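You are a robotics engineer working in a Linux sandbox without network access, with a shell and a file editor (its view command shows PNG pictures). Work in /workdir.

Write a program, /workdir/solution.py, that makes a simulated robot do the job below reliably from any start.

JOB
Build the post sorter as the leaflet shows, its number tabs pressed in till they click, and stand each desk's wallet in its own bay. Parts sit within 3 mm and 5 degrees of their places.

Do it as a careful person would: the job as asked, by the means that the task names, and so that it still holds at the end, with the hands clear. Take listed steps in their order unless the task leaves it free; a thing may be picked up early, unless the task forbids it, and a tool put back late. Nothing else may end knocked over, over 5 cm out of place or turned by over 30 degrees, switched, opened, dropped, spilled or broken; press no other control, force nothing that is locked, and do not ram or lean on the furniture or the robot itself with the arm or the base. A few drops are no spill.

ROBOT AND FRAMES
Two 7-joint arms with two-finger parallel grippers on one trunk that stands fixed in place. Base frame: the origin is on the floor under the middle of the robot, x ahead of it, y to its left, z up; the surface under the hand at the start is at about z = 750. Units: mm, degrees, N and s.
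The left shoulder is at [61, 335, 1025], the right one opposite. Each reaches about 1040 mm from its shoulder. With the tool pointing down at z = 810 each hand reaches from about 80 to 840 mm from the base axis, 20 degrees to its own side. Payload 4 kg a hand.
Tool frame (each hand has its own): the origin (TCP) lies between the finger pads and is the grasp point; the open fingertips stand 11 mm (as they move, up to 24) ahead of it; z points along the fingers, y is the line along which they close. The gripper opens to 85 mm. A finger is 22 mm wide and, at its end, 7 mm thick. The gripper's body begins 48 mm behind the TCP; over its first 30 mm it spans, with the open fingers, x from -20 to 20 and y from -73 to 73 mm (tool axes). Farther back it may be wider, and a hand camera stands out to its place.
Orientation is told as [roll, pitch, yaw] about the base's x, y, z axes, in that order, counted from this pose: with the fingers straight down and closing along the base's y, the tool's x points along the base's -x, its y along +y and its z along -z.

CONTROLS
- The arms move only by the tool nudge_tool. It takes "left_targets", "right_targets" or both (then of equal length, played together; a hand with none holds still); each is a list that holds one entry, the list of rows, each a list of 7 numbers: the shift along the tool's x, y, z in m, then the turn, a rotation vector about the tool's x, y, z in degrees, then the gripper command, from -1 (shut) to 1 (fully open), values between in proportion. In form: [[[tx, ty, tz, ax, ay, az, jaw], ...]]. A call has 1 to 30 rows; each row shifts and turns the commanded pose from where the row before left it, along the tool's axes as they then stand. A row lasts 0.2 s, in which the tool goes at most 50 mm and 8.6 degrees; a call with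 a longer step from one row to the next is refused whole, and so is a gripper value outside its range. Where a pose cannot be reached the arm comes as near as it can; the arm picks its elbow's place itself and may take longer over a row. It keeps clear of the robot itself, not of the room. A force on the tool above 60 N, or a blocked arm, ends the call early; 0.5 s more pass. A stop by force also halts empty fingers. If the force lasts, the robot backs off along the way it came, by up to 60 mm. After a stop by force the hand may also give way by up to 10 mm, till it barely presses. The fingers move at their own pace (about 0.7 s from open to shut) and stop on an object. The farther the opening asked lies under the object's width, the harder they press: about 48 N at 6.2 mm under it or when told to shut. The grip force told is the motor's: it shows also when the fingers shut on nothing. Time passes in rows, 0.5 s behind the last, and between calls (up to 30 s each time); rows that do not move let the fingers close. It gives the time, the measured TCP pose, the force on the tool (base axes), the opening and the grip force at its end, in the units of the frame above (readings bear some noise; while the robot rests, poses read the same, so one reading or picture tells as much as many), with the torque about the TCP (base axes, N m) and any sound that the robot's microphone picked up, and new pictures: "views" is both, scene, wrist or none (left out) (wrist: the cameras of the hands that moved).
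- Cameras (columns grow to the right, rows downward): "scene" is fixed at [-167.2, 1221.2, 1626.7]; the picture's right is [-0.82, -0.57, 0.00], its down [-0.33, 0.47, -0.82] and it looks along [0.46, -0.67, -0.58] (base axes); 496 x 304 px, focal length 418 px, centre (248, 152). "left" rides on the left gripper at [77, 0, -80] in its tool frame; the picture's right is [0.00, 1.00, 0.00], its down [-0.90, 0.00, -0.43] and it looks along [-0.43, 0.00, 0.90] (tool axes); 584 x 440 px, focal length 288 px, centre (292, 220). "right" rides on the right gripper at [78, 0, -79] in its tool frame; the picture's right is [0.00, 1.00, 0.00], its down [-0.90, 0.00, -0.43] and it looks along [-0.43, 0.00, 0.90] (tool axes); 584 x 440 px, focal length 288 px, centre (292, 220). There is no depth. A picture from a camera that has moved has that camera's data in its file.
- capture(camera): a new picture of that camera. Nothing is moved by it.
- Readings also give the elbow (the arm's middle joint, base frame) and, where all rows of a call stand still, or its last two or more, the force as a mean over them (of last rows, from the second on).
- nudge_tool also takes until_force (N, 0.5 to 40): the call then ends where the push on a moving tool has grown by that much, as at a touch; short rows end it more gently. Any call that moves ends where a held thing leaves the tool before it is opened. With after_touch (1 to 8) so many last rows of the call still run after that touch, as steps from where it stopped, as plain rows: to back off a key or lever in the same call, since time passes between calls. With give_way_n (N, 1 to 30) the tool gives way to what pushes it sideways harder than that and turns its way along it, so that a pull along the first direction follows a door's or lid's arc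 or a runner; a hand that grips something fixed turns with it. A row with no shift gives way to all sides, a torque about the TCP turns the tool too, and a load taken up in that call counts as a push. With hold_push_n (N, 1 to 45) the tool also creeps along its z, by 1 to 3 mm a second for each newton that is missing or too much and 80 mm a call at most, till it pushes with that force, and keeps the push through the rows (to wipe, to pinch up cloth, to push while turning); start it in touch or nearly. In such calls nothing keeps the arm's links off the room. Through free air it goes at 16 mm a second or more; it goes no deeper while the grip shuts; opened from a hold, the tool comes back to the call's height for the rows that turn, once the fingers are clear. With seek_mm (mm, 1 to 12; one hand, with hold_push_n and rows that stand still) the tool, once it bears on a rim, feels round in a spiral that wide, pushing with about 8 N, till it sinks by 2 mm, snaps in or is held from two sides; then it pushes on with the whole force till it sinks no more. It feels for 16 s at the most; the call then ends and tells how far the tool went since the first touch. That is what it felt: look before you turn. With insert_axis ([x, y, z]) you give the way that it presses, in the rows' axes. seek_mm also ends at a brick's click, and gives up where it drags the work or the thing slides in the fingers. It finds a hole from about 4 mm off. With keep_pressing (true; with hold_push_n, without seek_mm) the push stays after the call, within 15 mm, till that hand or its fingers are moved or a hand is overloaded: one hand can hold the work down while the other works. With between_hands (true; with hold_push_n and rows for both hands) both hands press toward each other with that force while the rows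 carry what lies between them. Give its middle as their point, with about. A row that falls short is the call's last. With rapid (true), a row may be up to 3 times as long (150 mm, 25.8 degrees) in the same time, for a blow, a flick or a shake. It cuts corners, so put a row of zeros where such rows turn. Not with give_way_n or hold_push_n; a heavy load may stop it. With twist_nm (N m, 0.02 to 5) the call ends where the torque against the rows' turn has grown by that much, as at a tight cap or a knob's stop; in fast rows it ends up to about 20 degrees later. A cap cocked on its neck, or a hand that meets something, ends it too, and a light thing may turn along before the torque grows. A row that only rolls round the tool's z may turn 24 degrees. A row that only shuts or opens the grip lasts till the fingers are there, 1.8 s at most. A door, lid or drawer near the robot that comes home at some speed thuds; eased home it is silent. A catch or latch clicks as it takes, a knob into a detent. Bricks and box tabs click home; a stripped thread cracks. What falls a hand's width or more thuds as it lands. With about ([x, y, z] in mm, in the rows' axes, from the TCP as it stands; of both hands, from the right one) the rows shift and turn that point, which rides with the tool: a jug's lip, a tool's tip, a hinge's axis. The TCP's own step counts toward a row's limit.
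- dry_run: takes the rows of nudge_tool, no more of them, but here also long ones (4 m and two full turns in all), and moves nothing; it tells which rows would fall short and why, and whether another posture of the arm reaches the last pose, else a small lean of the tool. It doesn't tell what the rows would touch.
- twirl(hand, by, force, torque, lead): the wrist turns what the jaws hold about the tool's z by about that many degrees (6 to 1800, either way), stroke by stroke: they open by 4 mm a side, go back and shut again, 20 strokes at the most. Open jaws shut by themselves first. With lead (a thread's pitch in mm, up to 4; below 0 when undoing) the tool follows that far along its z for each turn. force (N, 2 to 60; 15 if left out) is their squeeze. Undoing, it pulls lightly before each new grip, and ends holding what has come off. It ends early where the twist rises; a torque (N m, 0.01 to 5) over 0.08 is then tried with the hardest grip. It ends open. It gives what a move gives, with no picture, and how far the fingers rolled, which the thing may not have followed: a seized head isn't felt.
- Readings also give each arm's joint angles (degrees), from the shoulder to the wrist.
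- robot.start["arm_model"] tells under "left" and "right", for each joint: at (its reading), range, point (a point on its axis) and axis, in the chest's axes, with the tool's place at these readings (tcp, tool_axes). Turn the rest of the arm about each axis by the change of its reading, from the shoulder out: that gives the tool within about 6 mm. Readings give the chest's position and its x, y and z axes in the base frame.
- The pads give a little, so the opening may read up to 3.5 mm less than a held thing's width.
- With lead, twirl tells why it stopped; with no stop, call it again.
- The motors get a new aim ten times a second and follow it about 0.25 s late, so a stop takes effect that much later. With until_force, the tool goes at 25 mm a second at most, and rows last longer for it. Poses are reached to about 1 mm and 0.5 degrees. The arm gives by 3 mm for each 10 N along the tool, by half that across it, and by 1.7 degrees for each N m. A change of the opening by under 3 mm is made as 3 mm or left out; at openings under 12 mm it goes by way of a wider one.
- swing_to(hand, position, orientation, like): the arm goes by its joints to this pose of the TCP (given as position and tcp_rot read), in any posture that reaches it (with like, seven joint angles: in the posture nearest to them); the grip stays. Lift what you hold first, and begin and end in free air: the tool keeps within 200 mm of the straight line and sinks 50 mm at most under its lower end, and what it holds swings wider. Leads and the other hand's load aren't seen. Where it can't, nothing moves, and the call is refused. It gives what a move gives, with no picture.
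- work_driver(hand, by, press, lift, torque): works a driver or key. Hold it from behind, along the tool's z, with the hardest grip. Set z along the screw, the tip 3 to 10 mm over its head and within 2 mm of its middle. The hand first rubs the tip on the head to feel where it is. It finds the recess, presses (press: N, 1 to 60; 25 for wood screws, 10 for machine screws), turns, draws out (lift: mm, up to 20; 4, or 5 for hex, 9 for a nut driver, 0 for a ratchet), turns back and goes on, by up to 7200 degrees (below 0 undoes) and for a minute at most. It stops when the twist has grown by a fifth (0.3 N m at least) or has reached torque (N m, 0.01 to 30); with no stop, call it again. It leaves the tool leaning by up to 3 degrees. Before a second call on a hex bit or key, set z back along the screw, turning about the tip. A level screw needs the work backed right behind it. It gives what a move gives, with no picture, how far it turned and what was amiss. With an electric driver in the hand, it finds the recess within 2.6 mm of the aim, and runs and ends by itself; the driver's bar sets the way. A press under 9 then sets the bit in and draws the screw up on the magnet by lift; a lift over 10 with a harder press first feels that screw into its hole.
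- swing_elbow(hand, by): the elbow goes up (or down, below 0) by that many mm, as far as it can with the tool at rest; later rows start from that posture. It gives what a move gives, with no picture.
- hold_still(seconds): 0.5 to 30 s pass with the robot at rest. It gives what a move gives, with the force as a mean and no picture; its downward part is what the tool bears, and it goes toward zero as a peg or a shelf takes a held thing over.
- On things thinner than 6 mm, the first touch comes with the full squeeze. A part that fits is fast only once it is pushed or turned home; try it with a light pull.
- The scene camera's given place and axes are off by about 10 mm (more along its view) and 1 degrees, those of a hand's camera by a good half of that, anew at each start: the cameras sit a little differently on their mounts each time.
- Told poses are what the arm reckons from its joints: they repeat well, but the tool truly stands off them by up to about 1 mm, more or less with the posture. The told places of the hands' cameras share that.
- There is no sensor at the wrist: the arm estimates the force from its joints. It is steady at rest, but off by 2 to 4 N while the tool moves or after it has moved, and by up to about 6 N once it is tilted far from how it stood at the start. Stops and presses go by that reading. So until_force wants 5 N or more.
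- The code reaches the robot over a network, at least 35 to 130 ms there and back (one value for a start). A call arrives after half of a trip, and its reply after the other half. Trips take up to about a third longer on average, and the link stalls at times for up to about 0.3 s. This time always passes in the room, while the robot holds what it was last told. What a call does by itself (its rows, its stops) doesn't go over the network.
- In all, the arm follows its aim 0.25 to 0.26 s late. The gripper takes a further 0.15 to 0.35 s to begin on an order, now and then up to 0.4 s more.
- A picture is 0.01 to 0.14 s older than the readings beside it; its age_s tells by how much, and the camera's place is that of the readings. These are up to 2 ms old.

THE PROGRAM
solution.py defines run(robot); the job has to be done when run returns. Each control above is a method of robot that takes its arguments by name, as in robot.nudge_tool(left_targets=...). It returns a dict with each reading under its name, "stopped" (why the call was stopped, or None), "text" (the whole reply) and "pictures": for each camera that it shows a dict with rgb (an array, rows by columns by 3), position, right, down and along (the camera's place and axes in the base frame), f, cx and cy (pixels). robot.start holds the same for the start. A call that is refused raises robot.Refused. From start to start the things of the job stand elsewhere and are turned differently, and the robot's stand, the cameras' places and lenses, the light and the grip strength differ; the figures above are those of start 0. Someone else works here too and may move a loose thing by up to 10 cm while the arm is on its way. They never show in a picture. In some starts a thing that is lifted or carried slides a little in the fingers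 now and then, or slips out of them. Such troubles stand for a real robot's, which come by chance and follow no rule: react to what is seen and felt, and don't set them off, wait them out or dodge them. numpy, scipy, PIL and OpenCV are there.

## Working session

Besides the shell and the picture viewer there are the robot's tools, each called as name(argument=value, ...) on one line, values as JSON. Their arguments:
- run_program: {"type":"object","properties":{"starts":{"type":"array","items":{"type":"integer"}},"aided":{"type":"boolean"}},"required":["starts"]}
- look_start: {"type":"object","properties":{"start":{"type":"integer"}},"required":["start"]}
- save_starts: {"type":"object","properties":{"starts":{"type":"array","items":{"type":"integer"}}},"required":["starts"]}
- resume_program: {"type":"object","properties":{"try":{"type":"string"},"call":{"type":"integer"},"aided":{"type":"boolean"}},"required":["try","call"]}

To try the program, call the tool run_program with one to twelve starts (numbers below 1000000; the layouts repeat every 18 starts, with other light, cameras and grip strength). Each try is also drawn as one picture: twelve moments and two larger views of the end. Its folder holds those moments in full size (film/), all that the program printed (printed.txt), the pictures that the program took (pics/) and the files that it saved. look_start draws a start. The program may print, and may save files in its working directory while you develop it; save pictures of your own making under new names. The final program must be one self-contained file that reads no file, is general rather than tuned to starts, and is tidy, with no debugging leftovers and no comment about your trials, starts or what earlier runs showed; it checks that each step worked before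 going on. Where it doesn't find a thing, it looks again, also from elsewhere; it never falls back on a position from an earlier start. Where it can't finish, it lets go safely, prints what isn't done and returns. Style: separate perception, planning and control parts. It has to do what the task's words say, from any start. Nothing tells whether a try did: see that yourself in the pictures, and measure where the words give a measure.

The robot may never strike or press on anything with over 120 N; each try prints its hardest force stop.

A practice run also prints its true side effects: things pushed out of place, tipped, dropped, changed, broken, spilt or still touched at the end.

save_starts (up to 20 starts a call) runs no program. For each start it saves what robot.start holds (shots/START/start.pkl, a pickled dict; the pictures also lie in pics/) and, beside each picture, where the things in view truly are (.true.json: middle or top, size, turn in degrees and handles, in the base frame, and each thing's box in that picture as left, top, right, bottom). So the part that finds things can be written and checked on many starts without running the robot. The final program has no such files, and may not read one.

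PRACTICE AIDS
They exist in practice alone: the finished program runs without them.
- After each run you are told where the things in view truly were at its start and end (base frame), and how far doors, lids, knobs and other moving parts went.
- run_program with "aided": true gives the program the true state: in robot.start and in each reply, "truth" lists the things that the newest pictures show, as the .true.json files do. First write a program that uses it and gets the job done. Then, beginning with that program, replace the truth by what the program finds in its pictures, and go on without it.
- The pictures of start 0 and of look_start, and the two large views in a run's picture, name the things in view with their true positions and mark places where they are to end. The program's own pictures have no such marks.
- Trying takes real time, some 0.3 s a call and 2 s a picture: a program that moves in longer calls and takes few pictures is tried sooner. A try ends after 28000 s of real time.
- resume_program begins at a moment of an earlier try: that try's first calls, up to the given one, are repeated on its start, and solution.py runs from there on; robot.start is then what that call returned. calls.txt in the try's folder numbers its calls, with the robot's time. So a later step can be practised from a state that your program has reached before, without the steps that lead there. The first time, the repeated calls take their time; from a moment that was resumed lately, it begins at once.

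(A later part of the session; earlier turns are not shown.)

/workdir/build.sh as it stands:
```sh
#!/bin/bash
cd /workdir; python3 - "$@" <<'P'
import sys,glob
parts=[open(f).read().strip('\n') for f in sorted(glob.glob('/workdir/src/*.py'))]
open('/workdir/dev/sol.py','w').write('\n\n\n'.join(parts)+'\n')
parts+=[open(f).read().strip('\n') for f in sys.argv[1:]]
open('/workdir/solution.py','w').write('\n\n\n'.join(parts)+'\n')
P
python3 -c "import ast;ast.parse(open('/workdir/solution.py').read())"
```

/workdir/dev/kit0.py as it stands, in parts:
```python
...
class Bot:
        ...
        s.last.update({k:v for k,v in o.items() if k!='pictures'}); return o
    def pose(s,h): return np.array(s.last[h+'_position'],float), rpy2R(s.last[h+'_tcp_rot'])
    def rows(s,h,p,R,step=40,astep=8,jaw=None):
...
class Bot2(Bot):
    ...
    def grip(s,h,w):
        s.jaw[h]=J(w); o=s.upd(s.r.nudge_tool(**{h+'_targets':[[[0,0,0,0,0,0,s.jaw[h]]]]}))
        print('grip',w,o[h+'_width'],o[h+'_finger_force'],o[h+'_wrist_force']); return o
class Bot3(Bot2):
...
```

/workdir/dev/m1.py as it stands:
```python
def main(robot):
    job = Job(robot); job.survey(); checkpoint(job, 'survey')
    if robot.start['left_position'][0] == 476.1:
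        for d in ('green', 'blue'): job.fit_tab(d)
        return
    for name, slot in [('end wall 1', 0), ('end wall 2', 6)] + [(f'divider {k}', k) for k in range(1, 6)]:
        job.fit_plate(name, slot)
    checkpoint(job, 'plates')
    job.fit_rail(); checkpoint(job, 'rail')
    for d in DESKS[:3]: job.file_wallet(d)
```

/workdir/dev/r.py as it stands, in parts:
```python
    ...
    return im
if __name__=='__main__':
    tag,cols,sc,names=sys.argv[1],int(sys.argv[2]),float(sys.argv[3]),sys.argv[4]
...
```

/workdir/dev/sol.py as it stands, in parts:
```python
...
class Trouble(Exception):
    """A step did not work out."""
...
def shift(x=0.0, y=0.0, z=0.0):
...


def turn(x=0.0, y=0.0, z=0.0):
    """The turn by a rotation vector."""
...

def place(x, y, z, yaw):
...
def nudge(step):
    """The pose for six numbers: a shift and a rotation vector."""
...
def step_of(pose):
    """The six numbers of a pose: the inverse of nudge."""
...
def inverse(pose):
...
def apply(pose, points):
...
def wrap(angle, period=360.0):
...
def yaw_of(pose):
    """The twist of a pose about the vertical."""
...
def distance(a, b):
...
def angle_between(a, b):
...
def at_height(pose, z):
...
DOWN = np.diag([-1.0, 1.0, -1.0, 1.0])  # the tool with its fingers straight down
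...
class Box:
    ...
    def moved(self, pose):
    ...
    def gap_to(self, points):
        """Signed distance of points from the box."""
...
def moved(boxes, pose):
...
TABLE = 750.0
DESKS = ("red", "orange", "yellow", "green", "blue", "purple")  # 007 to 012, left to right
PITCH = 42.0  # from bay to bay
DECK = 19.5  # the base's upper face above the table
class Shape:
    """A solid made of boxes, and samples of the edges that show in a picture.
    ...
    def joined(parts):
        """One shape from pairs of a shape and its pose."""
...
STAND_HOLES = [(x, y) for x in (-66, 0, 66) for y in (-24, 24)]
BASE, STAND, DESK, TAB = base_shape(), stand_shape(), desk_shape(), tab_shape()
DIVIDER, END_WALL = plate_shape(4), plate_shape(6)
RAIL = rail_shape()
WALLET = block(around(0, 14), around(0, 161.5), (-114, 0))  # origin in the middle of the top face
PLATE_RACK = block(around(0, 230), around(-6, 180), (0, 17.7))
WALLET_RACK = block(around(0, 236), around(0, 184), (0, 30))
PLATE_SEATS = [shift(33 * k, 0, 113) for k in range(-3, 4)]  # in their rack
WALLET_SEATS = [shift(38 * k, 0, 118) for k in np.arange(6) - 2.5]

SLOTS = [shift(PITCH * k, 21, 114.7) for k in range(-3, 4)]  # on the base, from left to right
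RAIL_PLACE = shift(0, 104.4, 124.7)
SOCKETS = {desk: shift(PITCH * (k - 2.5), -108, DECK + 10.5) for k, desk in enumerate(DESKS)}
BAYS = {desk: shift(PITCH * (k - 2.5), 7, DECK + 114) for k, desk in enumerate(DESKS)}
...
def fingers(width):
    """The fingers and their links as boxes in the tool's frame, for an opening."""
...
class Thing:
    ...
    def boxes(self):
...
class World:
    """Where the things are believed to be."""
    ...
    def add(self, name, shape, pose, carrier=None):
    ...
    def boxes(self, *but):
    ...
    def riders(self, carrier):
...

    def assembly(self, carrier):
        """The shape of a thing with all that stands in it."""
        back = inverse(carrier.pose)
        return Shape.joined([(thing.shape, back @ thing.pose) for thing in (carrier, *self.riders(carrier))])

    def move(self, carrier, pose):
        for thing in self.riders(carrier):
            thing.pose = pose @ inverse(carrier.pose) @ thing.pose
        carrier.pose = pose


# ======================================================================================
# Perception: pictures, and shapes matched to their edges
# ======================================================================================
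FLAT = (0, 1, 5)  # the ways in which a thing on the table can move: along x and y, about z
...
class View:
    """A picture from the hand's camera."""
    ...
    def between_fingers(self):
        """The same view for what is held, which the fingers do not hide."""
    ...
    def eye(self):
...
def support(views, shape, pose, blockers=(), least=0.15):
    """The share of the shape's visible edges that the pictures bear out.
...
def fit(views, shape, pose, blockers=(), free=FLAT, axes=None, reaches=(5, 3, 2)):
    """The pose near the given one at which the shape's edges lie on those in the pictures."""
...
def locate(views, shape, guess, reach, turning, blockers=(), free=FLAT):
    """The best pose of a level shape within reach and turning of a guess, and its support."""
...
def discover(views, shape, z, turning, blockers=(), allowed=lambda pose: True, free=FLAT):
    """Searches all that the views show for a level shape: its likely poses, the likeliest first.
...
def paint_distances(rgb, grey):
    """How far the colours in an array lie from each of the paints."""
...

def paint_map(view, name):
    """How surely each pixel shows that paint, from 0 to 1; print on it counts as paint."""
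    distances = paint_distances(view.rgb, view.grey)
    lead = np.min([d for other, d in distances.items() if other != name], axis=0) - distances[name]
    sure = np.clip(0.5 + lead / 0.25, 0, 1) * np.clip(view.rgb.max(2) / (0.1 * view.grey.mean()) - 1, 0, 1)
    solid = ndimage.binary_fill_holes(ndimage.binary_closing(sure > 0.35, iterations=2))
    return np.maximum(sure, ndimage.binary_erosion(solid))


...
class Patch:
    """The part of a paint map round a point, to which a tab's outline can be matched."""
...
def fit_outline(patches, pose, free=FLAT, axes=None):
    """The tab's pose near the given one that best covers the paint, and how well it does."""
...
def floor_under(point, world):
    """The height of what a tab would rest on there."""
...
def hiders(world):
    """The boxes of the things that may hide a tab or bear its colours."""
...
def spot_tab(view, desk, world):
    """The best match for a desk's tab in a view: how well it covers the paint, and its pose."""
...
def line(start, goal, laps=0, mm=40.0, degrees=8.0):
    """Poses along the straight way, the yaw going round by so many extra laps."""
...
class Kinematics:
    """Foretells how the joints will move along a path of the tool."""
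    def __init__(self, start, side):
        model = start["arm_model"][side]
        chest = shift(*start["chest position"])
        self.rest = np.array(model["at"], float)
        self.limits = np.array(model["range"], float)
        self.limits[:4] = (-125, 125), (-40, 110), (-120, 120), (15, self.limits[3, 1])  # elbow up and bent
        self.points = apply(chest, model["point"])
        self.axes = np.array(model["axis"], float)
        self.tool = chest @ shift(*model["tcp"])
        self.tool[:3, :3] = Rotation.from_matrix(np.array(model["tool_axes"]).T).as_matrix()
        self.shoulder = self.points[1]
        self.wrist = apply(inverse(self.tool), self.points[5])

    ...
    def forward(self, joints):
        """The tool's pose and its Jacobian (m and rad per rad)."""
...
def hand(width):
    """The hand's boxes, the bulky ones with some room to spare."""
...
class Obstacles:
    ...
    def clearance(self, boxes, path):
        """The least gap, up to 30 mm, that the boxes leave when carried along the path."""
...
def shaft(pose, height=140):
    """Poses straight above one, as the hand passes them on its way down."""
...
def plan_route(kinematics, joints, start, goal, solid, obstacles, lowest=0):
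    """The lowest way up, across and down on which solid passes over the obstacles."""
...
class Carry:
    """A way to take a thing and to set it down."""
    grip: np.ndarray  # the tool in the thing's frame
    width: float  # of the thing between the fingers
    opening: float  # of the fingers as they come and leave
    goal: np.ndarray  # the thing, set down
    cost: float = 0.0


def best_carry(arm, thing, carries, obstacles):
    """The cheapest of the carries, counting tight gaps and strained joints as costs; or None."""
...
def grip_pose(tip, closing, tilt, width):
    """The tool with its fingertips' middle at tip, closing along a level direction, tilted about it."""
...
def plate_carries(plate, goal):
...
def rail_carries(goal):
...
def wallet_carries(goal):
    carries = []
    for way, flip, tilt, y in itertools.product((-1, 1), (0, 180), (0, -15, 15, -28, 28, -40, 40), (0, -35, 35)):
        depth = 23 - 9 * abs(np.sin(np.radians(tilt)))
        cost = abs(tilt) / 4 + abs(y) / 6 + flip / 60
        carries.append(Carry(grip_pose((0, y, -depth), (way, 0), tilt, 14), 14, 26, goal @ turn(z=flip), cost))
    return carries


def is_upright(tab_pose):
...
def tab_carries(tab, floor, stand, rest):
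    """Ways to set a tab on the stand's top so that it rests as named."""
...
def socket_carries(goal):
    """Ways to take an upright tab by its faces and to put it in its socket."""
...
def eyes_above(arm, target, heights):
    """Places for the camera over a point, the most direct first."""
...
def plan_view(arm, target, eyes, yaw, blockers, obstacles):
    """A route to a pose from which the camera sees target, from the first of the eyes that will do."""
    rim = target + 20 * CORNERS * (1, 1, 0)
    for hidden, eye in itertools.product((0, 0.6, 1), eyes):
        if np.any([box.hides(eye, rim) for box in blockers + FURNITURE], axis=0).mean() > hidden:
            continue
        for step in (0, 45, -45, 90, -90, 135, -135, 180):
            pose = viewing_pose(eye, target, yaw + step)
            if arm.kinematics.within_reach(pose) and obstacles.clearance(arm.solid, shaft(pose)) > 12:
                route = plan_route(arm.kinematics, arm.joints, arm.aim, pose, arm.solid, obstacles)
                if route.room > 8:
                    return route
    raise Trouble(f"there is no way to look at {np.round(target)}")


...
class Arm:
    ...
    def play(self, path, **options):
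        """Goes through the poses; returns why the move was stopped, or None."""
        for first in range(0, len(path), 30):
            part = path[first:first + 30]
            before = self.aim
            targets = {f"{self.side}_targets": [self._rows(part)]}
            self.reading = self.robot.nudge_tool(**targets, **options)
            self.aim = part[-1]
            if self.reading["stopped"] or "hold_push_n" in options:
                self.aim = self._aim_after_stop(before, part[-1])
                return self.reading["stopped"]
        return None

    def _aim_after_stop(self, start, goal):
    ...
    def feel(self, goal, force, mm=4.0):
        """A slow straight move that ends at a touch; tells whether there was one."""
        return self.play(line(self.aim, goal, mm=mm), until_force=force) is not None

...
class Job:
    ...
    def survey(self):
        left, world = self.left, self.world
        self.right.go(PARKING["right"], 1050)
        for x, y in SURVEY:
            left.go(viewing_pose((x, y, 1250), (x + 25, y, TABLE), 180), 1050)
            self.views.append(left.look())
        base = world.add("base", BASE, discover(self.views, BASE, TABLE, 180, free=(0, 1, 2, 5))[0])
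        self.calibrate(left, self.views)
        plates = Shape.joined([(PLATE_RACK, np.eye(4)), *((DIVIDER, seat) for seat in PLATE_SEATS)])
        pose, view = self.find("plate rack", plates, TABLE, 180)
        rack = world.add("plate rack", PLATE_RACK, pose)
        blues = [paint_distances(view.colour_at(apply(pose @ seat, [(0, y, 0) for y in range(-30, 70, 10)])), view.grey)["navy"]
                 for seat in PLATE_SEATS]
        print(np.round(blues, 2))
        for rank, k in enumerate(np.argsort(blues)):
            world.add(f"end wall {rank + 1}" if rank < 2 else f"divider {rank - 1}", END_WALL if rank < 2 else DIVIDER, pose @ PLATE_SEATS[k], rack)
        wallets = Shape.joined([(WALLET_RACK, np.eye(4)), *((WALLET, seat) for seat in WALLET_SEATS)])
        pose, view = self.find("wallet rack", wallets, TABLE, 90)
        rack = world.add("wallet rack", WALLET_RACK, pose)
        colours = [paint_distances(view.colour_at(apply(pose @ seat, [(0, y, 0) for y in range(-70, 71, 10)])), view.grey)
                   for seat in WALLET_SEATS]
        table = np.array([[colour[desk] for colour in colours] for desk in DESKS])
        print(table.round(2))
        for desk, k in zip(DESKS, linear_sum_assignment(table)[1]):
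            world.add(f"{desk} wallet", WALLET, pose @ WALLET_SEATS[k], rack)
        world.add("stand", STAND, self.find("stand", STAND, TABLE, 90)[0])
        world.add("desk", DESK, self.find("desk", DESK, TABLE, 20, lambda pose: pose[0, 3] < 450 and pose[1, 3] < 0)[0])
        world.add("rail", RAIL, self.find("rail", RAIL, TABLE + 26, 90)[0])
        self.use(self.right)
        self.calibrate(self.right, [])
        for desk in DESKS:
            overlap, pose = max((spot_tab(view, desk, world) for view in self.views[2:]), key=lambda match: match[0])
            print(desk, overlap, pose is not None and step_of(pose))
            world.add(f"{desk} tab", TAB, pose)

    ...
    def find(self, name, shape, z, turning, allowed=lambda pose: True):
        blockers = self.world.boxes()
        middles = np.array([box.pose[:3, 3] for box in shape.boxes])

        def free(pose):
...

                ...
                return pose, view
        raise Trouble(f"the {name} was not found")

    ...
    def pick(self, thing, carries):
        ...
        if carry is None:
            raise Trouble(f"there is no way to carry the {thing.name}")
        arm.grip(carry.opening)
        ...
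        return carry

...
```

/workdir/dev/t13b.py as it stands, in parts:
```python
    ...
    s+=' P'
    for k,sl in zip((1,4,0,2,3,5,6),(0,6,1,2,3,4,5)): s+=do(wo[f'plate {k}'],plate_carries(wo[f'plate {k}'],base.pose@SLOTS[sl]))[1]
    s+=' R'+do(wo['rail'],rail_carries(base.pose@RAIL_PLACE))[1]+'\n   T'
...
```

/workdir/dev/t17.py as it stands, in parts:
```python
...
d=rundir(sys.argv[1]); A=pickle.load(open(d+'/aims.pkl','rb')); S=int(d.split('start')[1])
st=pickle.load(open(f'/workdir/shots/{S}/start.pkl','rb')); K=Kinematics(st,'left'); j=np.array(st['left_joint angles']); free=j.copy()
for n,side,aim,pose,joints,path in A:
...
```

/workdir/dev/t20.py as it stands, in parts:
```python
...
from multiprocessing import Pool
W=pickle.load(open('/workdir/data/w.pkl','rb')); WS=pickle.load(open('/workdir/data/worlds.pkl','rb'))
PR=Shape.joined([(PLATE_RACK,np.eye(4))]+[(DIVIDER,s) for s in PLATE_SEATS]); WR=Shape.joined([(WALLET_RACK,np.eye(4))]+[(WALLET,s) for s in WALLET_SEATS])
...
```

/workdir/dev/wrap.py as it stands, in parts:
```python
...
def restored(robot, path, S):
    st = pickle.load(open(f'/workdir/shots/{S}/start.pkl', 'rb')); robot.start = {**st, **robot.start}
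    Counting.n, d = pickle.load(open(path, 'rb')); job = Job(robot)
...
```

```bash
cd /workdir && python3 - <<'E'
p='src/32_planning.py'; s=open(p).read()
s=s.replace('''    cost: float = 0.0

''','''    cost: float = 0.0
    squeeze: float = 8.0  # how much less than its width the fingers are told

''',1)
s=s.replace('''        carries.append(Carry(grip_pose((0, y, -depth), (way, 0), tilt, 14), 14, 26, goal @ turn(z=flip), cost))
''','''        grip = grip_pose((0, y, -depth), (way, 0), tilt, 14)
        carries.append(Carry(grip, 14, 26, goal @ turn(z=flip), cost, squeeze=4))
''')
open(p,'w').write(s)
E
cat > src/40_control.py <<'E'
# ======================================================================================
# Control
# ======================================================================================

PARKED = np.array([-44, 18, 0, 75, 0, 87, 0])  # joint angles: high up, at the arm's own side


class Arm:
    """One arm: keeps track of the commanded pose and turns poses into rows."""

    def __init__(self, robot, side):
        self.robot, self.side = robot, side
        self.kinematics = Kinematics(robot.start, side)
        self.reading = robot.start
        self.aim = self.pose
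        self.moves = 1  # how many readings the aim has been checked against
        self.jaw = 1.0
        self.mount = np.eye(4)  # from the camera's told pose to its true one
        self.grey = np.ones(3)  # the base's colour in the camera

    def _read(self, name):
        return np.array(self.reading[f"{self.side}_{name}"], float)

    @property
    def pose(self):
        pose = shift(*self._read("position"))
        pose[:3, :3] = Rotation.from_euler("xyz", self._read("tcp_rot"), degrees=True).as_matrix()
        return pose @ DOWN

    @property
    def joints(self):
        return self._read("joint angles")

    @property
    def width(self):
        return float(self._read("width"))

    @property
    def is_gripping(self):
        return self.width > 1.5 and self._read("finger_force") > 8

    def _call(self, control, **arguments):
        try:
            self.reading = getattr(self.robot, control)(**arguments)
        except self.robot.Refused as refusal:
            raise Trouble(f"{control} was refused: {refusal}") from None
        return self.reading["stopped"]

    def _rows(self, path):
        rows, last = [], self.aim
        for pose in path:
            step = step_of(inverse(last) @ pose)
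            rows.append([*map(float, step[:3] / 1000), *map(float, step[3:]), self.jaw])
            last = pose
        return rows

    def play(self, path, **options):
        """Goes through the poses; returns why the move was stopped, or None."""
        for first in range(0, len(path), 30):
            part = path[first:first + 30]
            before = self.aim
            stopped = self._call("nudge_tool", **{f"{self.side}_targets": [self._rows(part)]}, **options)
            self.aim = part[-1]
            if stopped or "hold_push_n" in options:
                self.aim = self._aim_after_stop(before, part[-1])
                return stopped
        return None

    def _aim_after_stop(self, start, goal):
        """A stopped move leaves the aim on its line, as far along as the tool got."""
        way = goal[:3, 3] - start[:3, 3]
        along = (self.pose[:3, 3] - start[:3, 3]) @ way / max(way @ way, 1e-6)
        aim = shift(*(along * way)) @ start
        near = distance(aim, self.pose) < 3 and angle_between(aim, self.pose) < 1.5
        return aim if near else shift(*(self.pose - aim)[:3, 3]) @ aim if angle_between(aim, self.pose) < 1.5 else self.pose

    def follow(self, legs):
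        """Moves through free air along the paths, with a halt after each."""
        for path in filter(None, legs):
            stopped = self.play(path)
            if stopped or distance(self.pose, self.aim) > 6 or angle_between(self.pose, self.aim) > 3:
                self.aim = self.pose
                raise Trouble(f"the {self.side} arm did not get there: {stopped or 'out of reach'}")
            self.moves += 1
            error = step_of(inverse(self.aim) @ self.pose)
            self.aim = self.aim @ nudge(np.r_[0.5 * error[:3], error[3:] / min(self.moves, 25)])

    def move(self, goal, mm=40.0):
        """A straight move through free air."""
        self.follow([line(self.aim, goal, mm=mm)])

    def rise(self, by):
        self.move(shift(z=by) @ self.aim, mm=25)

    def feel(self, goal, force, mm=4.0):
        """A slow straight move that ends at a touch; tells whether there was one."""
        return self.play(line(self.aim, goal, mm=mm), until_force=force) is not None

    def swing(self, joints):
        """Goes by the joints into a posture."""
        pose = self.kinematics.forward(joints)[0]
        turns = Rotation.from_matrix((pose @ DOWN)[:3, :3]).as_euler("xyz", degrees=True)
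        self._call("swing_to", hand=self.side, position=pose[:3, 3].tolist(), orientation=turns.tolist(),
                   like=joints.tolist())
        self.aim, self.moves = self.pose, 1

    def grip(self, width):
        jaw = float(np.clip(2 * width / 85 - 1, -1, 1))
        if jaw != self.jaw:
            self.jaw = jaw
            self.play([self.aim])

    def look(self):
        """A picture from the hand's camera, with the arm at rest."""
        self.play([self.aim])
        picture = self.robot.capture(camera=self.side)["pictures"][self.side]
        return View(picture, self.pose, self.width, self.mount, self.grey)


class Hand(Arm):
    """An arm that finds its way among the things and carries them, while its partner is parked."""

    def __init__(self, robot, side, world):
        super().__init__(robot, side)
        self.world = world
        self.partner = None
        self.load = None  # the thing in the fingers
        self.hold = None  # the tool in its frame

    @property
    def solid(self):
        held = moved(self.load.shape.boxes, inverse(self.hold)) if self.load else []
        return hand(self.width) + held

    @property
    def obstacles(self):
        return Obstacles(self.world.boxes(self.load))

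    @property
    def is_parked(self):
        return np.abs(self.joints - PARKED).max() < 10

    def follow(self, legs):
        for path in legs:
            super().follow([path])
            self.check_load()

    def check_load(self):
        if self.load:
            self.load.pose = self.pose @ inverse(self.hold)
            if not self.is_gripping:
                lost, self.load = self.load, None
                raise Trouble(f"the {lost.name} slipped out of the fingers")

    def _route(self, goal, lowest=0):
        route = plan_route(self.kinematics, self.joints, self.aim, goal, self.solid, self.obstacles, lowest)
        if route.room < -5:
            raise Trouble(f"the {self.side} arm finds no way to {np.round(goal[:3, 3])}")
        return route

    def go(self, goal):
        """Goes up, over the things and down to goal."""
        route = self._route(goal)
        self.partner.park()
        self.follow(route.legs)

    def park(self):
        """Draws in, well above the things, and swings aside; this also undoes the elbow's drift."""
        if not self.is_parked:
            shoulder = self.kinematics.shoulder
            outward = (self.aim[:3, 3] - shoulder) * (1, 1, 0)
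            x, y, _ = shoulder + 440 * outward / np.linalg.norm(outward)
            self.follow(self._route(place(x, y, 1100, yaw_of(self.aim @ DOWN)) @ DOWN, lowest=930).legs)
            self.swing(PARKED)

    def choose(self, thing, carries):
        """The best of the carries, from the present posture or else from the parked one; or None."""
        obstacles = Obstacles(self.world.boxes(thing))
        carry = best_carry(self, thing, carries, obstacles)
        if carry is None and not self.is_parked:
            self.park()
            carry = best_carry(self, thing, carries, obstacles)
        return carry

    def look_from(self, eyes, target, subject=(), yaw=180):
        """A view of a point that belongs to the things named as subject."""
        route = plan_view(self, target, eyes, yaw, self.world.boxes(self.load, *subject), self.obstacles)
        if route is None and not self.is_parked:
            self.park()
            return self.look_from(eyes, target, subject, yaw)
        if route is None:
            raise Trouble(f"there is no way to look at {np.round(target)}")
        self.partner.park()
        self.follow(route.legs)
        return self.look()

    def look_at(self, target, heights, subject=(), yaw=180):
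        return self.look_from(eyes_above(self, target, heights), target, subject, yaw)

    def approach(self, thing, carry):
        """Goes to just above a thing, and looks at it."""
        self.grip(carry.opening)
        self.go(shift(z=50) @ thing.pose @ carry.grip)
        return self.look()

    def take(self, thing, carry):
        """From just above the thing: goes down round it and shuts the fingers."""
        goal, above = thing.pose @ carry.grip, self.aim[2, 3]
        if distance(at_height(goal, above), self.aim) > 1.5 or angle_between(goal, self.aim) > 2:
            self.move(at_height(goal, above))
        if self.feel(goal, 9):
            self.move(at_height(self.aim, above))
            raise Trouble(f"the fingers met something on their way to the {thing.name}")
        self.grip(carry.width - carry.squeeze)
        if not (self.is_gripping and -4 < self.width - carry.width < 2):
            self.grip(carry.opening)
            self.move(at_height(self.aim, above))
            raise Trouble(f"the fingers did not shut on the {thing.name}")
        off = step_of(inverse(goal) @ self.pose) * (1, 0, 1, 0, 1, 0)  # the fingers centre what they shut on
        self.load, self.hold = thing, carry.grip @ nudge(off)

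    def lower(self, goal, force, beyond=6.0):
        """Feels straight down with the load toward goal; returns how far above it the load stays."""
        tool = goal @ self.hold
        if distance(at_height(tool, self.aim[2, 3]), self.aim) > 0.3 or angle_between(tool, self.aim) > 0.2:
            self.move(at_height(tool, self.aim[2, 3]))
        self.feel(shift(z=-beyond) @ tool, force)
        self.check_load()
        return self.pose[2, 3] - tool[2, 3]

    def release(self, opening):
        """Lets go of the load and rises clear of it."""
        self.load = None
        self.grip(opening)
        self.rise(50)
E
python3 - <<'E'
p='/workdir/src/32_planning.py'; s=open(p).read()
s=s.replace('''    raise Trouble(f"there is no way to look at {np.round(target)}")
''','''    return None
''')
open(p,'w').write(s)
E
cat > src/45_scout.py <<'E'
# ======================================================================================
# Looking: where to take the cameras, and what the pictures say about the things
# ======================================================================================

SWEEP = [(415, 640), (585, 640), (575, 320), (635, 10), (425, -110), (415, 230)]
SECOND_SWEEP = [(350, 800), (640, 760), (680, 480), (700, 160), (620, -160), (300, -100), (300, 440)]
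TAB_SWEEP = list(itertools.product((300, 480, 660), (-190, 10, 210, 410)))


def position(thing):
    return thing.pose[:3, 3]


def filled(rack, shape, seats):
    return Shape.joined([(rack, np.eye(4)), *((shape, seat) for seat in seats)])


class Scout:
    """Takes the hands' cameras over the desk and keeps the world up to date."""

    def __init__(self, world, left, right):
        self.world, self.left, self.right = world, left, right
        self.views = []

    def survey(self):
        """Finds all the things of the job."""
        world = self.world
        self.sweep(SWEEP, 500, 180)
        pose, _ = self.find("base", BASE, TABLE, 180, free=(0, 1, 2, 5))
        world.add("base", BASE, pose)
        self.calibrate(self.left, self.views)
        self.find_plates()
        self.find_wallets()
        world.add("stand", STAND, self.find("stand", STAND, TABLE, 90)[0])
        world.add("desk", DESK, self.find("desk's corner", DESK, TABLE, 20,
                                          lambda pose: pose[1, 3] < position(world["stand"])[1])[0])
        world.add("rail", RAIL, self.find("rail", RAIL, TABLE + 26, 90, self.is_on_desk)[0])
        self.calibrate(self.right, [])
        for desk in DESKS:
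            if not any(self.note_tab(view, desk) for view in self.views[::-1]):
                self.search_tab(desk, position(world["stand"]))

    def is_on_desk(self, pose):
        return (apply(inverse(self.world["desk"].pose), pose[:3, 3])[:2] > 0).all()

    def sweep(self, spots, height, yaw):
        for x, y in spots:
            target = np.array([x, y, TABLE])
            eyes = [eye - (25, 0, 0) for eye in eyes_above(self.left, target, [height])]
            self.views.append(self.left.look_from(eyes, target, yaw=yaw))

    def calibrate(self, arm, views):
        """Learns from the bare base how the arm's camera sits and how it shows grey."""
        base = self.world["base"]
        views = [view for view in views if view.shows(apply(base.pose, BASE.points)).mean() > 0.4]
        for x, y, height, yaw in ((0, -50, 300, 100), (40, 0, 240, 180), (0, 50, 300, 260), (0, 0, 270, 320)):
            views.append(arm.look_at(position(base) + (x, y, DECK), [height, 360], [base], yaw))
        views = calibrate(views, base)
        if len(views) < 3:
            raise Trouble(f"the {arm.side} camera does not show the base clearly")
        deck = apply(base.pose, [(PITCH * (k - 2.5), y, DECK) for k in range(6) for y in (-30, 0, 30)])
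        arm.grey[:] = np.median([view.colour_at(deck) for view in views], axis=0)

    def find(self, name, shape, z, turning, allowed=lambda pose: True, free=FLAT):
        """Searches the pictures for a shape and looks closely at its likely places: its pose and the view."""
        blockers = self.world.boxes()
        middles = [box.pose[:3, 3] for box in shape.boxes]

        def possible(pose):
            return allowed(pose) and all(box.gap_to(apply(pose, middles)).min() > 0 for box in blockers)

        for spots in ([], SECOND_SWEEP):
            self.sweep(spots, 440, 215)
            for guess in discover(self.views, shape, z, turning, blockers, possible, free)[:3]:
                view = self.left.look_at(guess[:3, 3], [370, 430])
                self.views.append(view)
                pose, share = max((locate([view], shape, guess @ turn(z=flip), 45, 8, blockers, free)
                                   for flip in range(0, 2 * turning, 180)), key=lambda match: match[1])
                if share > 0.65:
                    return pose, view
        raise Trouble(f"the {name} was not found")

    def find_plates(self):
        pose, view = self.find("rack of walls", filled(PLATE_RACK, DIVIDER, PLATE_SEATS), TABLE, 180)
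        rack = self.world.add("rack of walls", PLATE_RACK, pose)
        seats = sorted(PLATE_SEATS, key=lambda seat: top_paint(view, pose @ seat)["navy"])
        for name, seat in zip(END_WALLS | DIVIDERS, seats):
            self.world.add(name, END_WALL if name in END_WALLS else DIVIDER, pose @ seat, rack)

    def find_wallets(self):
        pose, view = self.find("rack of wallets", filled(WALLET_RACK, WALLET, WALLET_SEATS), TABLE, 90)
        rack = self.world.add("rack of wallets", WALLET_RACK, pose)
        paints = [top_paint(view, pose @ seat) for seat in WALLET_SEATS]
        _, order = linear_sum_assignment([[paint[desk] for paint in paints] for desk in DESKS])
        for desk, k in zip(DESKS, order):
            self.world.add(f"{desk} wallet", WALLET, pose @ WALLET_SEATS[k], rack)

    def confirm(self, view, thing, enough=0.7):
        """Measures a thing in a view where it is expected; tells whether it is there."""
        blockers = self.world.boxes(thing)
        pose = fit([view], thing.shape, thing.pose, blockers)
        if support([view], thing.shape, pose, blockers) < enough:
            return False
        self.world.move(thing, pose)
        return True

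    def refind(self, thing):
        """Measures anew a thing that may have been moved, with all that stands in it."""
        group = [thing, *(rider for rider in self.world.riders(thing) if rider is not self.left.load)]
        shape = Shape.joined([(one.shape, inverse(thing.pose) @ one.pose) for one in group])
        for height, yaw in ((400, 180), (340, 120), (450, 240)):
            view = self.left.look_at(position(thing), [height, 370], group, yaw)
            pose, share = locate([view], shape, thing.pose, 130, 30, self.world.boxes(*group))
            if share > 0.65:
                self.world.move(thing, pose)
                return
        raise Trouble(f"the {thing.name} is no longer found")

    def measure_rail(self):
        """The rail's ends show well only from its sides."""
        rail = self.world["rail"]
        blockers, yaw = self.world.boxes(rail), 180 + wrap(yaw_of(rail.pose) - 90, 180)
        views = []
        for side in (1, -1):
            eyes = [apply(rail.pose, (0, side * out, 230)) for out in (115, 80, -140, -60)]
            views.append(self.left.look_from(eyes, position(rail), [rail], yaw))
        poses = [fit(views, RAIL, locate([view], RAIL, rail.pose, 30, 4, blockers)[0] @ shift(along), blockers)
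                 for view in views for along in (-6, 0, 6)]
        rail.pose = max(poses, key=lambda pose: support(views, RAIL, pose, blockers))
        if support(views, RAIL, rail.pose, blockers) < 0.75:
            raise Trouble("the rail is not where it was")

    def measure_hold(self, arm, view):
        """Sees how the load sits in the fingers, in which it may have slid."""
        load, view = arm.load, view.between_fingers()
        if load.shape is TAB:
            patch = Patch(view, paint_map(view, load.name.split()[0]), position(load), [])
            print("  in hand", fit_outline([patch], load.pose, (0, 1, 2), load.pose))
            return
        free = (1, 2, 5) if load.shape is RAIL else (0, 1, 2, 3, 5)
        guesses = [shift(z=-slid) @ load.pose for slid in (0, 5, 10, 15)]
        poses = [fit([view], load.shape, guess, (), free, guess, (8, 4, 2)) for guess in guesses]
        load.pose = max(poses, key=lambda pose: support([view], load.shape, pose) - distance(pose, load.pose) / 200)
        arm.hold = inverse(load.pose) @ view.tool

    def note_tab(self, view, desk):
        """Looks for a desk's tab anywhere in a view; tells whether it shows clearly."""
        overlap, pose = spot_tab(view, desk, self.world)
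        if overlap > 0.8:
            self.world.add(f"{desk} tab", TAB, pose)
        return overlap > 0.8

    def confirm_tab(self, view, desk):
        """Measures a tab in a close view where it is expected; tells whether it is there."""
        tab = self.world[f"{desk} tab"]
        sunk = is_upright(tab.pose) and position(tab)[2] < floor_under(position(tab), self.world) + 15
        patch = Patch(view, paint_map(view, desk), position(tab), hiders(self.world), sunk)
        pose, overlap = fit_outline([patch], tab.pose)
        if overlap < 0.8 or distance(pose, tab.pose) > 8:
            return False
        tab.pose = pose
        return True

    def search_tab(self, desk, last_seen):
        """Looks for a tab round where it was, then farther and farther off; notes its neighbours too."""
        spots = sorted(TAB_SWEEP, key=lambda spot: np.linalg.norm(spot - last_seen[:2]))
        low = [thing for thing in self.world.things.values() if thing.shape in (TAB, STAND, BASE)]
        for x, y in [last_seen[:2], *spots]:
            arm = self.right if y < -100 else self.left
            view = arm.look_at(np.array([x, y, TABLE + 15]), [270, 340], low)
            if self.note_tab(view, desk):
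                for other in DESKS:
                    tab = self.world.things.get(f"{other} tab")
                    if tab and not tab.carrier and not self.confirm_tab(view, other):
                        self.note_tab(view, other)
                return
        raise Trouble(f"the {desk} tab was not found")
E
cat > src/50_job.py <<'E'
# ======================================================================================
# The job
# ======================================================================================

ROUNDS = 4  # how often a step is tried
SEARCH = [(0, 0), (1.5, 0), (-1.5, 0), (0, 2), (0, -2)]  # where a part is tried, round its place


class Job:
    def __init__(self, robot):
        self.world = World()
        self.left, self.right = (Hand(robot, side, self.world) for side in ("left", "right"))
        self.left.partner, self.right.partner = self.right, self.left
        self.scout = Scout(self.world, self.left, self.right)
        self.stages = [(self.fit_plate, list(END_WALLS)), (self.fit_plate, list(DIVIDERS)),
                       (self.fit_rail, ["rail"]), (self.fit_tab, [f"{desk} tab" for desk in DESKS]),
                       (self.file_wallet, [f"{desk} wallet" for desk in DESKS])]

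    def work_through(self, step, names):
        """Does the step for each of the things; what fails is tried again after the others."""
        for again in range(ROUNDS):
            for name in list(names):
                try:
                    step(self.world[name], again > 0)
                    names.remove(name)
                except Trouble as trouble:
                    print(f"{name}: {trouble}")
                    self.put_back()
        if names:
            raise Trouble(f"{ROUNDS} tries did not do for: {', '.join(names)}")

    def put_back(self):
        """Sets down what a hand still holds, where it was taken."""
        for arm in (self.left, self.right):
            if arm.load:
                arm.go(shift(z=30) @ self.origin @ arm.hold)
                arm.lower(self.origin, 8)
                arm.release(arm.width + 12)

    def pick(self, arm, thing, carry):
        view = arm.approach(thing, carry)
        if thing.shape is TAB:
            is_there = self.scout.confirm_tab(view, thing.name.split()[0])
        else:
            is_there = self.scout.confirm(view, thing)
        if not is_there:
            raise Trouble(f"the {thing.name} is not where it was")
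        self.origin = thing.pose
        arm.take(thing, carry)

    def mount(self, thing, carries, clear, force):
        """Takes a part to the base and feels it into its place; the fingers still hold it.

        clear is how high above its place the part is free of the sorter.
        """
        arm, base = self.left, self.world["base"]
        carry = arm.choose(thing, carries)
        if carry is None:
            raise Trouble(f"there is no way to carry the {thing.name}")
        seat = inverse(base.pose) @ carry.goal
        self.pick(arm, thing, carry)
        for _ in range(3):
            arm.go(shift(z=clear + 15) @ base.pose @ seat @ arm.hold)
            view = arm.look()
            self.scout.measure_hold(arm, view)
            if not self.scout.confirm(view, base, 0.65):
                self.scout.refind(base)
                continue
            for offset in SEARCH:
                if arm.lower(base.pose @ shift(*offset) @ seat, force) < 4:
                    thing.pose, thing.carrier = base.pose @ seat, base
                    return carry
                arm.move(at_height(arm.aim, arm.pose[2, 3] + 4))
            arm.rise(clear)
        raise Trouble(f"the {thing.name} does not go in")

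    def let_go(self, thing, carry):
        pose = thing.pose
        self.left.release(carry.opening)
        thing.pose = pose
        self.scout.confirm(self.left.look(), thing)

    def fit_plate(self, plate, again):
        if again:
            self.scout.refind(plate.carrier)
        goal = self.world["base"].pose @ (END_WALLS | DIVIDERS)[plate.name]
        self.let_go(plate, self.mount(plate, plate_carries(plate, goal), 15, 18))

    def fit_rail(self, rail, again):
        if again:
            self.scout.refind(rail)
        self.scout.measure_rail()
        self.let_go(rail, self.mount(rail, rail_carries(self.world["base"].pose @ RAIL_PLACE), 16, 15))

    def file_wallet(self, wallet, again):
        if again:
            self.scout.refind(wallet.carrier)
        goal = self.world["base"].pose @ BAYS[wallet.name.split()[0]]
        self.let_go(wallet, self.mount(wallet, wallet_carries(goal), 96, 7))

    def fit_tab(self, tab, again):
        desk, arm = tab.name.split()[0], self.left
        if again:
            self.scout.search_tab(desk, position(tab))
            tab = self.world[tab.name]
        carries = socket_carries(self.world["base"].pose @ SOCKETS[desk])
        for _ in range(2):
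            if is_upright(tab.pose) and arm.choose(tab, carries):
                break
            self.set_on_stand(tab)
        if not is_upright(tab.pose):
            raise Trouble(f"the {tab.name} cannot be stood up")
        carry = self.mount(tab, carries, 10, 15)
        arm.play([arm.aim] * 10, hold_push_n=45)
        print("  press", step_of(inverse(tab.pose) @ arm.pose @ inverse(arm.hold)), arm.reading["text"][-300:])
        arm.release(carry.opening)
        arm.look()

    def set_on_stand(self, tab):
        """Stands a tab on the stand; where it lies too awkwardly for that, lays it there."""
        floor = floor_under(position(tab), self.world)
        for rest, arm in itertools.product(("upright", "lying"), (self.left, self.right)):
            carry = arm.choose(tab, tab_carries(tab, floor, self.world["stand"], rest))
            if carry:
                self.pick(arm, tab, carry)
                arm.go(shift(z=15) @ carry.goal @ arm.hold)
                arm.lower(carry.goal, 6)
                arm.release(carry.opening)
                tab.pose = carry.goal
                return
        raise Trouble(f"there is no way to take the {tab.name}")


def run(robot):
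    job = Job(robot)
    try:
        job.scout.survey()
        for step, names in job.stages:
            job.work_through(step, names)
    except Trouble as trouble:
        print(f"Stopped: {trouble}")
    job.left.park()
E
python3 - <<'E'
p='/workdir/src/10_shapes.py'; s=open(p).read()
s=s.replace('''SLOTS = [shift(PITCH * k, 21, 114.7) for k in range(-3, 4)]  # on the base, from left to right
''','''END_WALLS = {f"{side} end wall": shift(PITCH * k, 21, 114.7) for side, k in (("left", -3), ("right", 3))}
DIVIDERS = {f"divider {k + 3}": shift(PITCH * k, 21, 114.7) for k in range(-2, 3)}
''')
a=s.index("    def assembly("); b=s.index("    def move(")
s=s[:a]+s[b:]
open(p,'w').write(s)
p='/workdir/src/22_tabs.py'; s=open(p).read()
s=s.replace('''def paint_map(''','''def top_paint(view, pose):
    """How far the colour of a plate's or wallet's top edge lies from each of the paints."""
    return paint_distances(view.colour_at(apply(pose, [(0, y, 0) for y in range(-30, 71, 10)])), view.grey)


def paint_map(''',1)
open(p,'w').write(s)
E
./build.sh
cat > dev/fake.py <<'E'
from t import *
import sol
WS=pickle.load(open('/workdir/data/worlds.pkl','rb'))
class Fake:
    class Refused(Exception): pass
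    def __init__(s,S):
        s.start=pickle.load(open(f'/workdir/shots/{S}/start.pkl','rb')); s.r={k:v for k,v in s.start.items() if k!='pictures'}; s.r['text']=''; s.t=0; s.swings=0; s.worst=99
        s.K={h:Kinematics(s.start,h) for h in('left','right')}; s.P={h:shift(*s.start[h+'_position'])@DOWN for h in s.K}; s.j={h:np.array(s.start[h+'_joint angles']) for h in s.K}
    def out(s,h):
        s.r.update({h+'_position':s.P[h][:3,3],h+'_tcp_rot':Rotation.from_matrix((s.P[h]@DOWN)[:3,:3]).as_euler('xyz',degrees=True),h+'_joint angles':s.j[h],'stopped':None}); return dict(s.r)
    def nudge_tool(s,left_targets=None,right_targets=None,**k):
        h='left' if left_targets else 'right'; rows=(left_targets or right_targets)[0]; s.t+=.2*len(rows)+.6
        for r in rows:
            assert np.linalg.norm(r[:3])<=.05 and np.linalg.norm(r[3:6])<=8.6,r
            if not ('until_force' in k and s.job.hands[h].load and s.P[h][2,3]<s.floor): s.P[h]=s.P[h]@nudge(np.r_[np.array(r[:3])*1000,r[3:6]])
            s.j[h],room=s.K[h].follow(s.j[h],[s.P[h]]); lim=np.array(s.start['arm_model'][h]['range'])
            m=min((s.j[h]-lim[:,0]).min(),(lim[:,1]-s.j[h]).min()) if room>-1e9 else -99; s.worst=min(s.worst,m)
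        w=(rows[-1][6]+1)*42.5; old=s.r[h+'_width']
        if s.closing: s.r[h+'_width'],s.r[h+'_finger_force']=s.closing,40; s.closing=None; s.t+=1
        elif w>old+1 or s.r[h+'_finger_force']<8: s.r[h+'_width'],s.r[h+'_finger_force']=w,0
        return s.out(h)
    closing=None; floor=0
    def swing_to(s,hand,position,orientation,like):
        s.t+=np.abs(s.j[hand]-like).max()/50+1; s.swings+=1; s.j[hand]=np.array(like,float); s.P[hand]=s.K[hand].forward(s.j[hand])[0]; return s.out(hand)
    def capture(s,camera): return {'pictures':{camera:None}}
class V:
    def __init__(s,p,tool,*a): s.tool=tool
    def shows(s,p): return np.ones(len(p))
    def colour_at(s,p): return np.ones(3)
def simulate(S,jit=0,verbose=False):
    rb=Fake(S); T={k:t.pose.copy() for k,t in WS[S].things.items()}
    if S==12: T['blue tab']=T['stand']@shift(*min(STAND_HOLES,key=lambda h:distance(T['stand']@shift(*h,23),T['blue tab'])),23.5)
    if S==6: T['blue tab']=place(*T['blue tab'][:2,3],757,20)@turn(x=90)
    if jit:
        rng=np.random.default_rng(jit)
        for d in DESKS:
            if not is_upright(T[d+' tab']):
                for _ in range(200):
                    p=place(*(T[d+' tab'][:2,3]+rng.uniform(-40,40,2)),757,rng.uniform(0,360))@turn(x=90)
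                    others=[b for k,t in WS[S].things.items() if k!=d+' tab' for b in moved(t.shape.boxes,T[k])]
                    if Obstacles(others).clearance(TAB.boxes,[shift(z=3)@p])>1.5 and (apply(inverse(T['desk']),p[:3,3])[:2]>22).all(): T[d+' tab']=p; break
    job=Job(rb); rb.job=job; job.hands={'left':job.left,'right':job.right}; sc=job.scout; log=[]
    sol.View=V; sol.calibrate=lambda v,b:v; sol.top_paint=lambda v,p:{**{d:distance(p,T[d+' wallet']) for d in DESKS},'navy':min(distance(p,T[f'plate {k}']) for k in(1,4))}
    cur=[None]; f0=sc.find
    def find(name,*a,**k): cur[0]={'rack of walls':'plate rack','rack of wallets':'wallet rack',"desk's corner":'desk'}.get(name,name); return f0(name,*a,**k)
    sc.find=find; sol.discover=lambda *a:[T[cur[0]]]; sol.locate=lambda v,s,g,*a:(g,1.); sol.fit=lambda v,s,p,*a:p; sol.support=lambda *a:1.
    sol.spot_tab=lambda v,d,w:(1.,w[d+' tab'].pose if d+' tab' in w.things else T[d+' tab']); sc.confirm_tab=lambda *a:True; sc.measure_hold=lambda *a:None; sc.measure_rail0=sc.measure_rail
    def mr():
        p=job.world['rail'].pose; sc.measure_rail0(); job.world['rail'].pose=p
    sc.measure_rail=mr
    def tilt(p): return round(float(np.degrees(np.arccos(-p[2,2]))))
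    for arm in job.hands.values():
        def wrap_take(arm=arm,f=arm.take,g=arm.grip,lo=arm.lower):
            def take(th,c):
                ob=Obstacles(job.world.boxes(th)); gap=min(ob.clearance(hand(c.opening),shaft(p@c.grip)) for p in(th.pose,c.goal))
                log.append(f"{th.name[:3]}{'R' if arm.side=='right' else ''}{'L' if th.shape is TAB and not is_upright(c.goal) else ''}"+(f't{tilt(th.pose@c.grip)}' if tilt(th.pose@c.grip) else '')+(f'(g{gap:.1f})' if gap<2.5 else ''))
                def grip(w): rb.closing=c.width; g(w)
                arm.grip=grip; f(th,c); arm.grip=g
            def lower(goal,*a,**k): rb.floor=(goal@arm.hold)[2,3]+1; return lo(goal,*a,**k)
            arm.take=take; arm.lower=lower
        wrap_take()
    t0=time.time(); sol.print=lambda *a:log.append('!!'+str(a[0])) if not str(a[0]).startswith('  ') else None
    try:
        sc.survey(); ts=rb.t
        for step,names in job.stages: job.work_through(step,names); log.append('|')
        job.left.park()
    except Trouble as e: log.append(f'STOP {e}')
    return f"{S:2}/{jit} t={rb.t:.0f} cpu={time.time()-t0:.0f} swings={rb.swings} worst={rb.worst:.0f} "+' '.join(log).replace('div ','').replace('lef rig | | ','')
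if __name__=='__main__':
    from multiprocessing import Pool
    jit=int(sys.argv[1])
    def one(S):
        try: return simulate(S,jit)
        except Exception: import traceback; return traceback.format_exc()
    for s in Pool(2).imap(one,list(map(int,sys.argv[2:])) or range(18)): print(s,flush=True)
E
cd dev; OMP_NUM_THREADS=1 timeout 560 python3 fake.py 0 0 4
```

```text
 0/0 t=823 cpu=24 swings=22 worst=2 rai | redLt12(g2.4) redt35 red oraLt12 oraL !!orange tab: the orange tab cannot be stood up yelLt12 yelt45 yel greRt35 gre blut45 blu !!purple tab: there is no way to take the purple tab oraL oraL !!orange tab: the orange tab cannot be stood up !!purple tab: there is no way to take the purple tab oraL oraL !!orange tab: the orange tab cannot be stood up !!purple tab: there is no way to take the purple tab oraL oraL !!orange tab: the orange tab cannot be stood up !!purple tab: there is no way to take the purple tab STOP 4 tries did not do for: orange tab, purple tab
 4/0 t=139 cpu=2 swings=7 worst=11 lef !!right end wall: there is no way to carry the right end wall !!right end wall: there is no way to carry the right end wall !!right end wall: there is no way to carry the right end wall !!right end wall: there is no way to carry the right end wall STOP 4 tries did not do for: right end wall
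```

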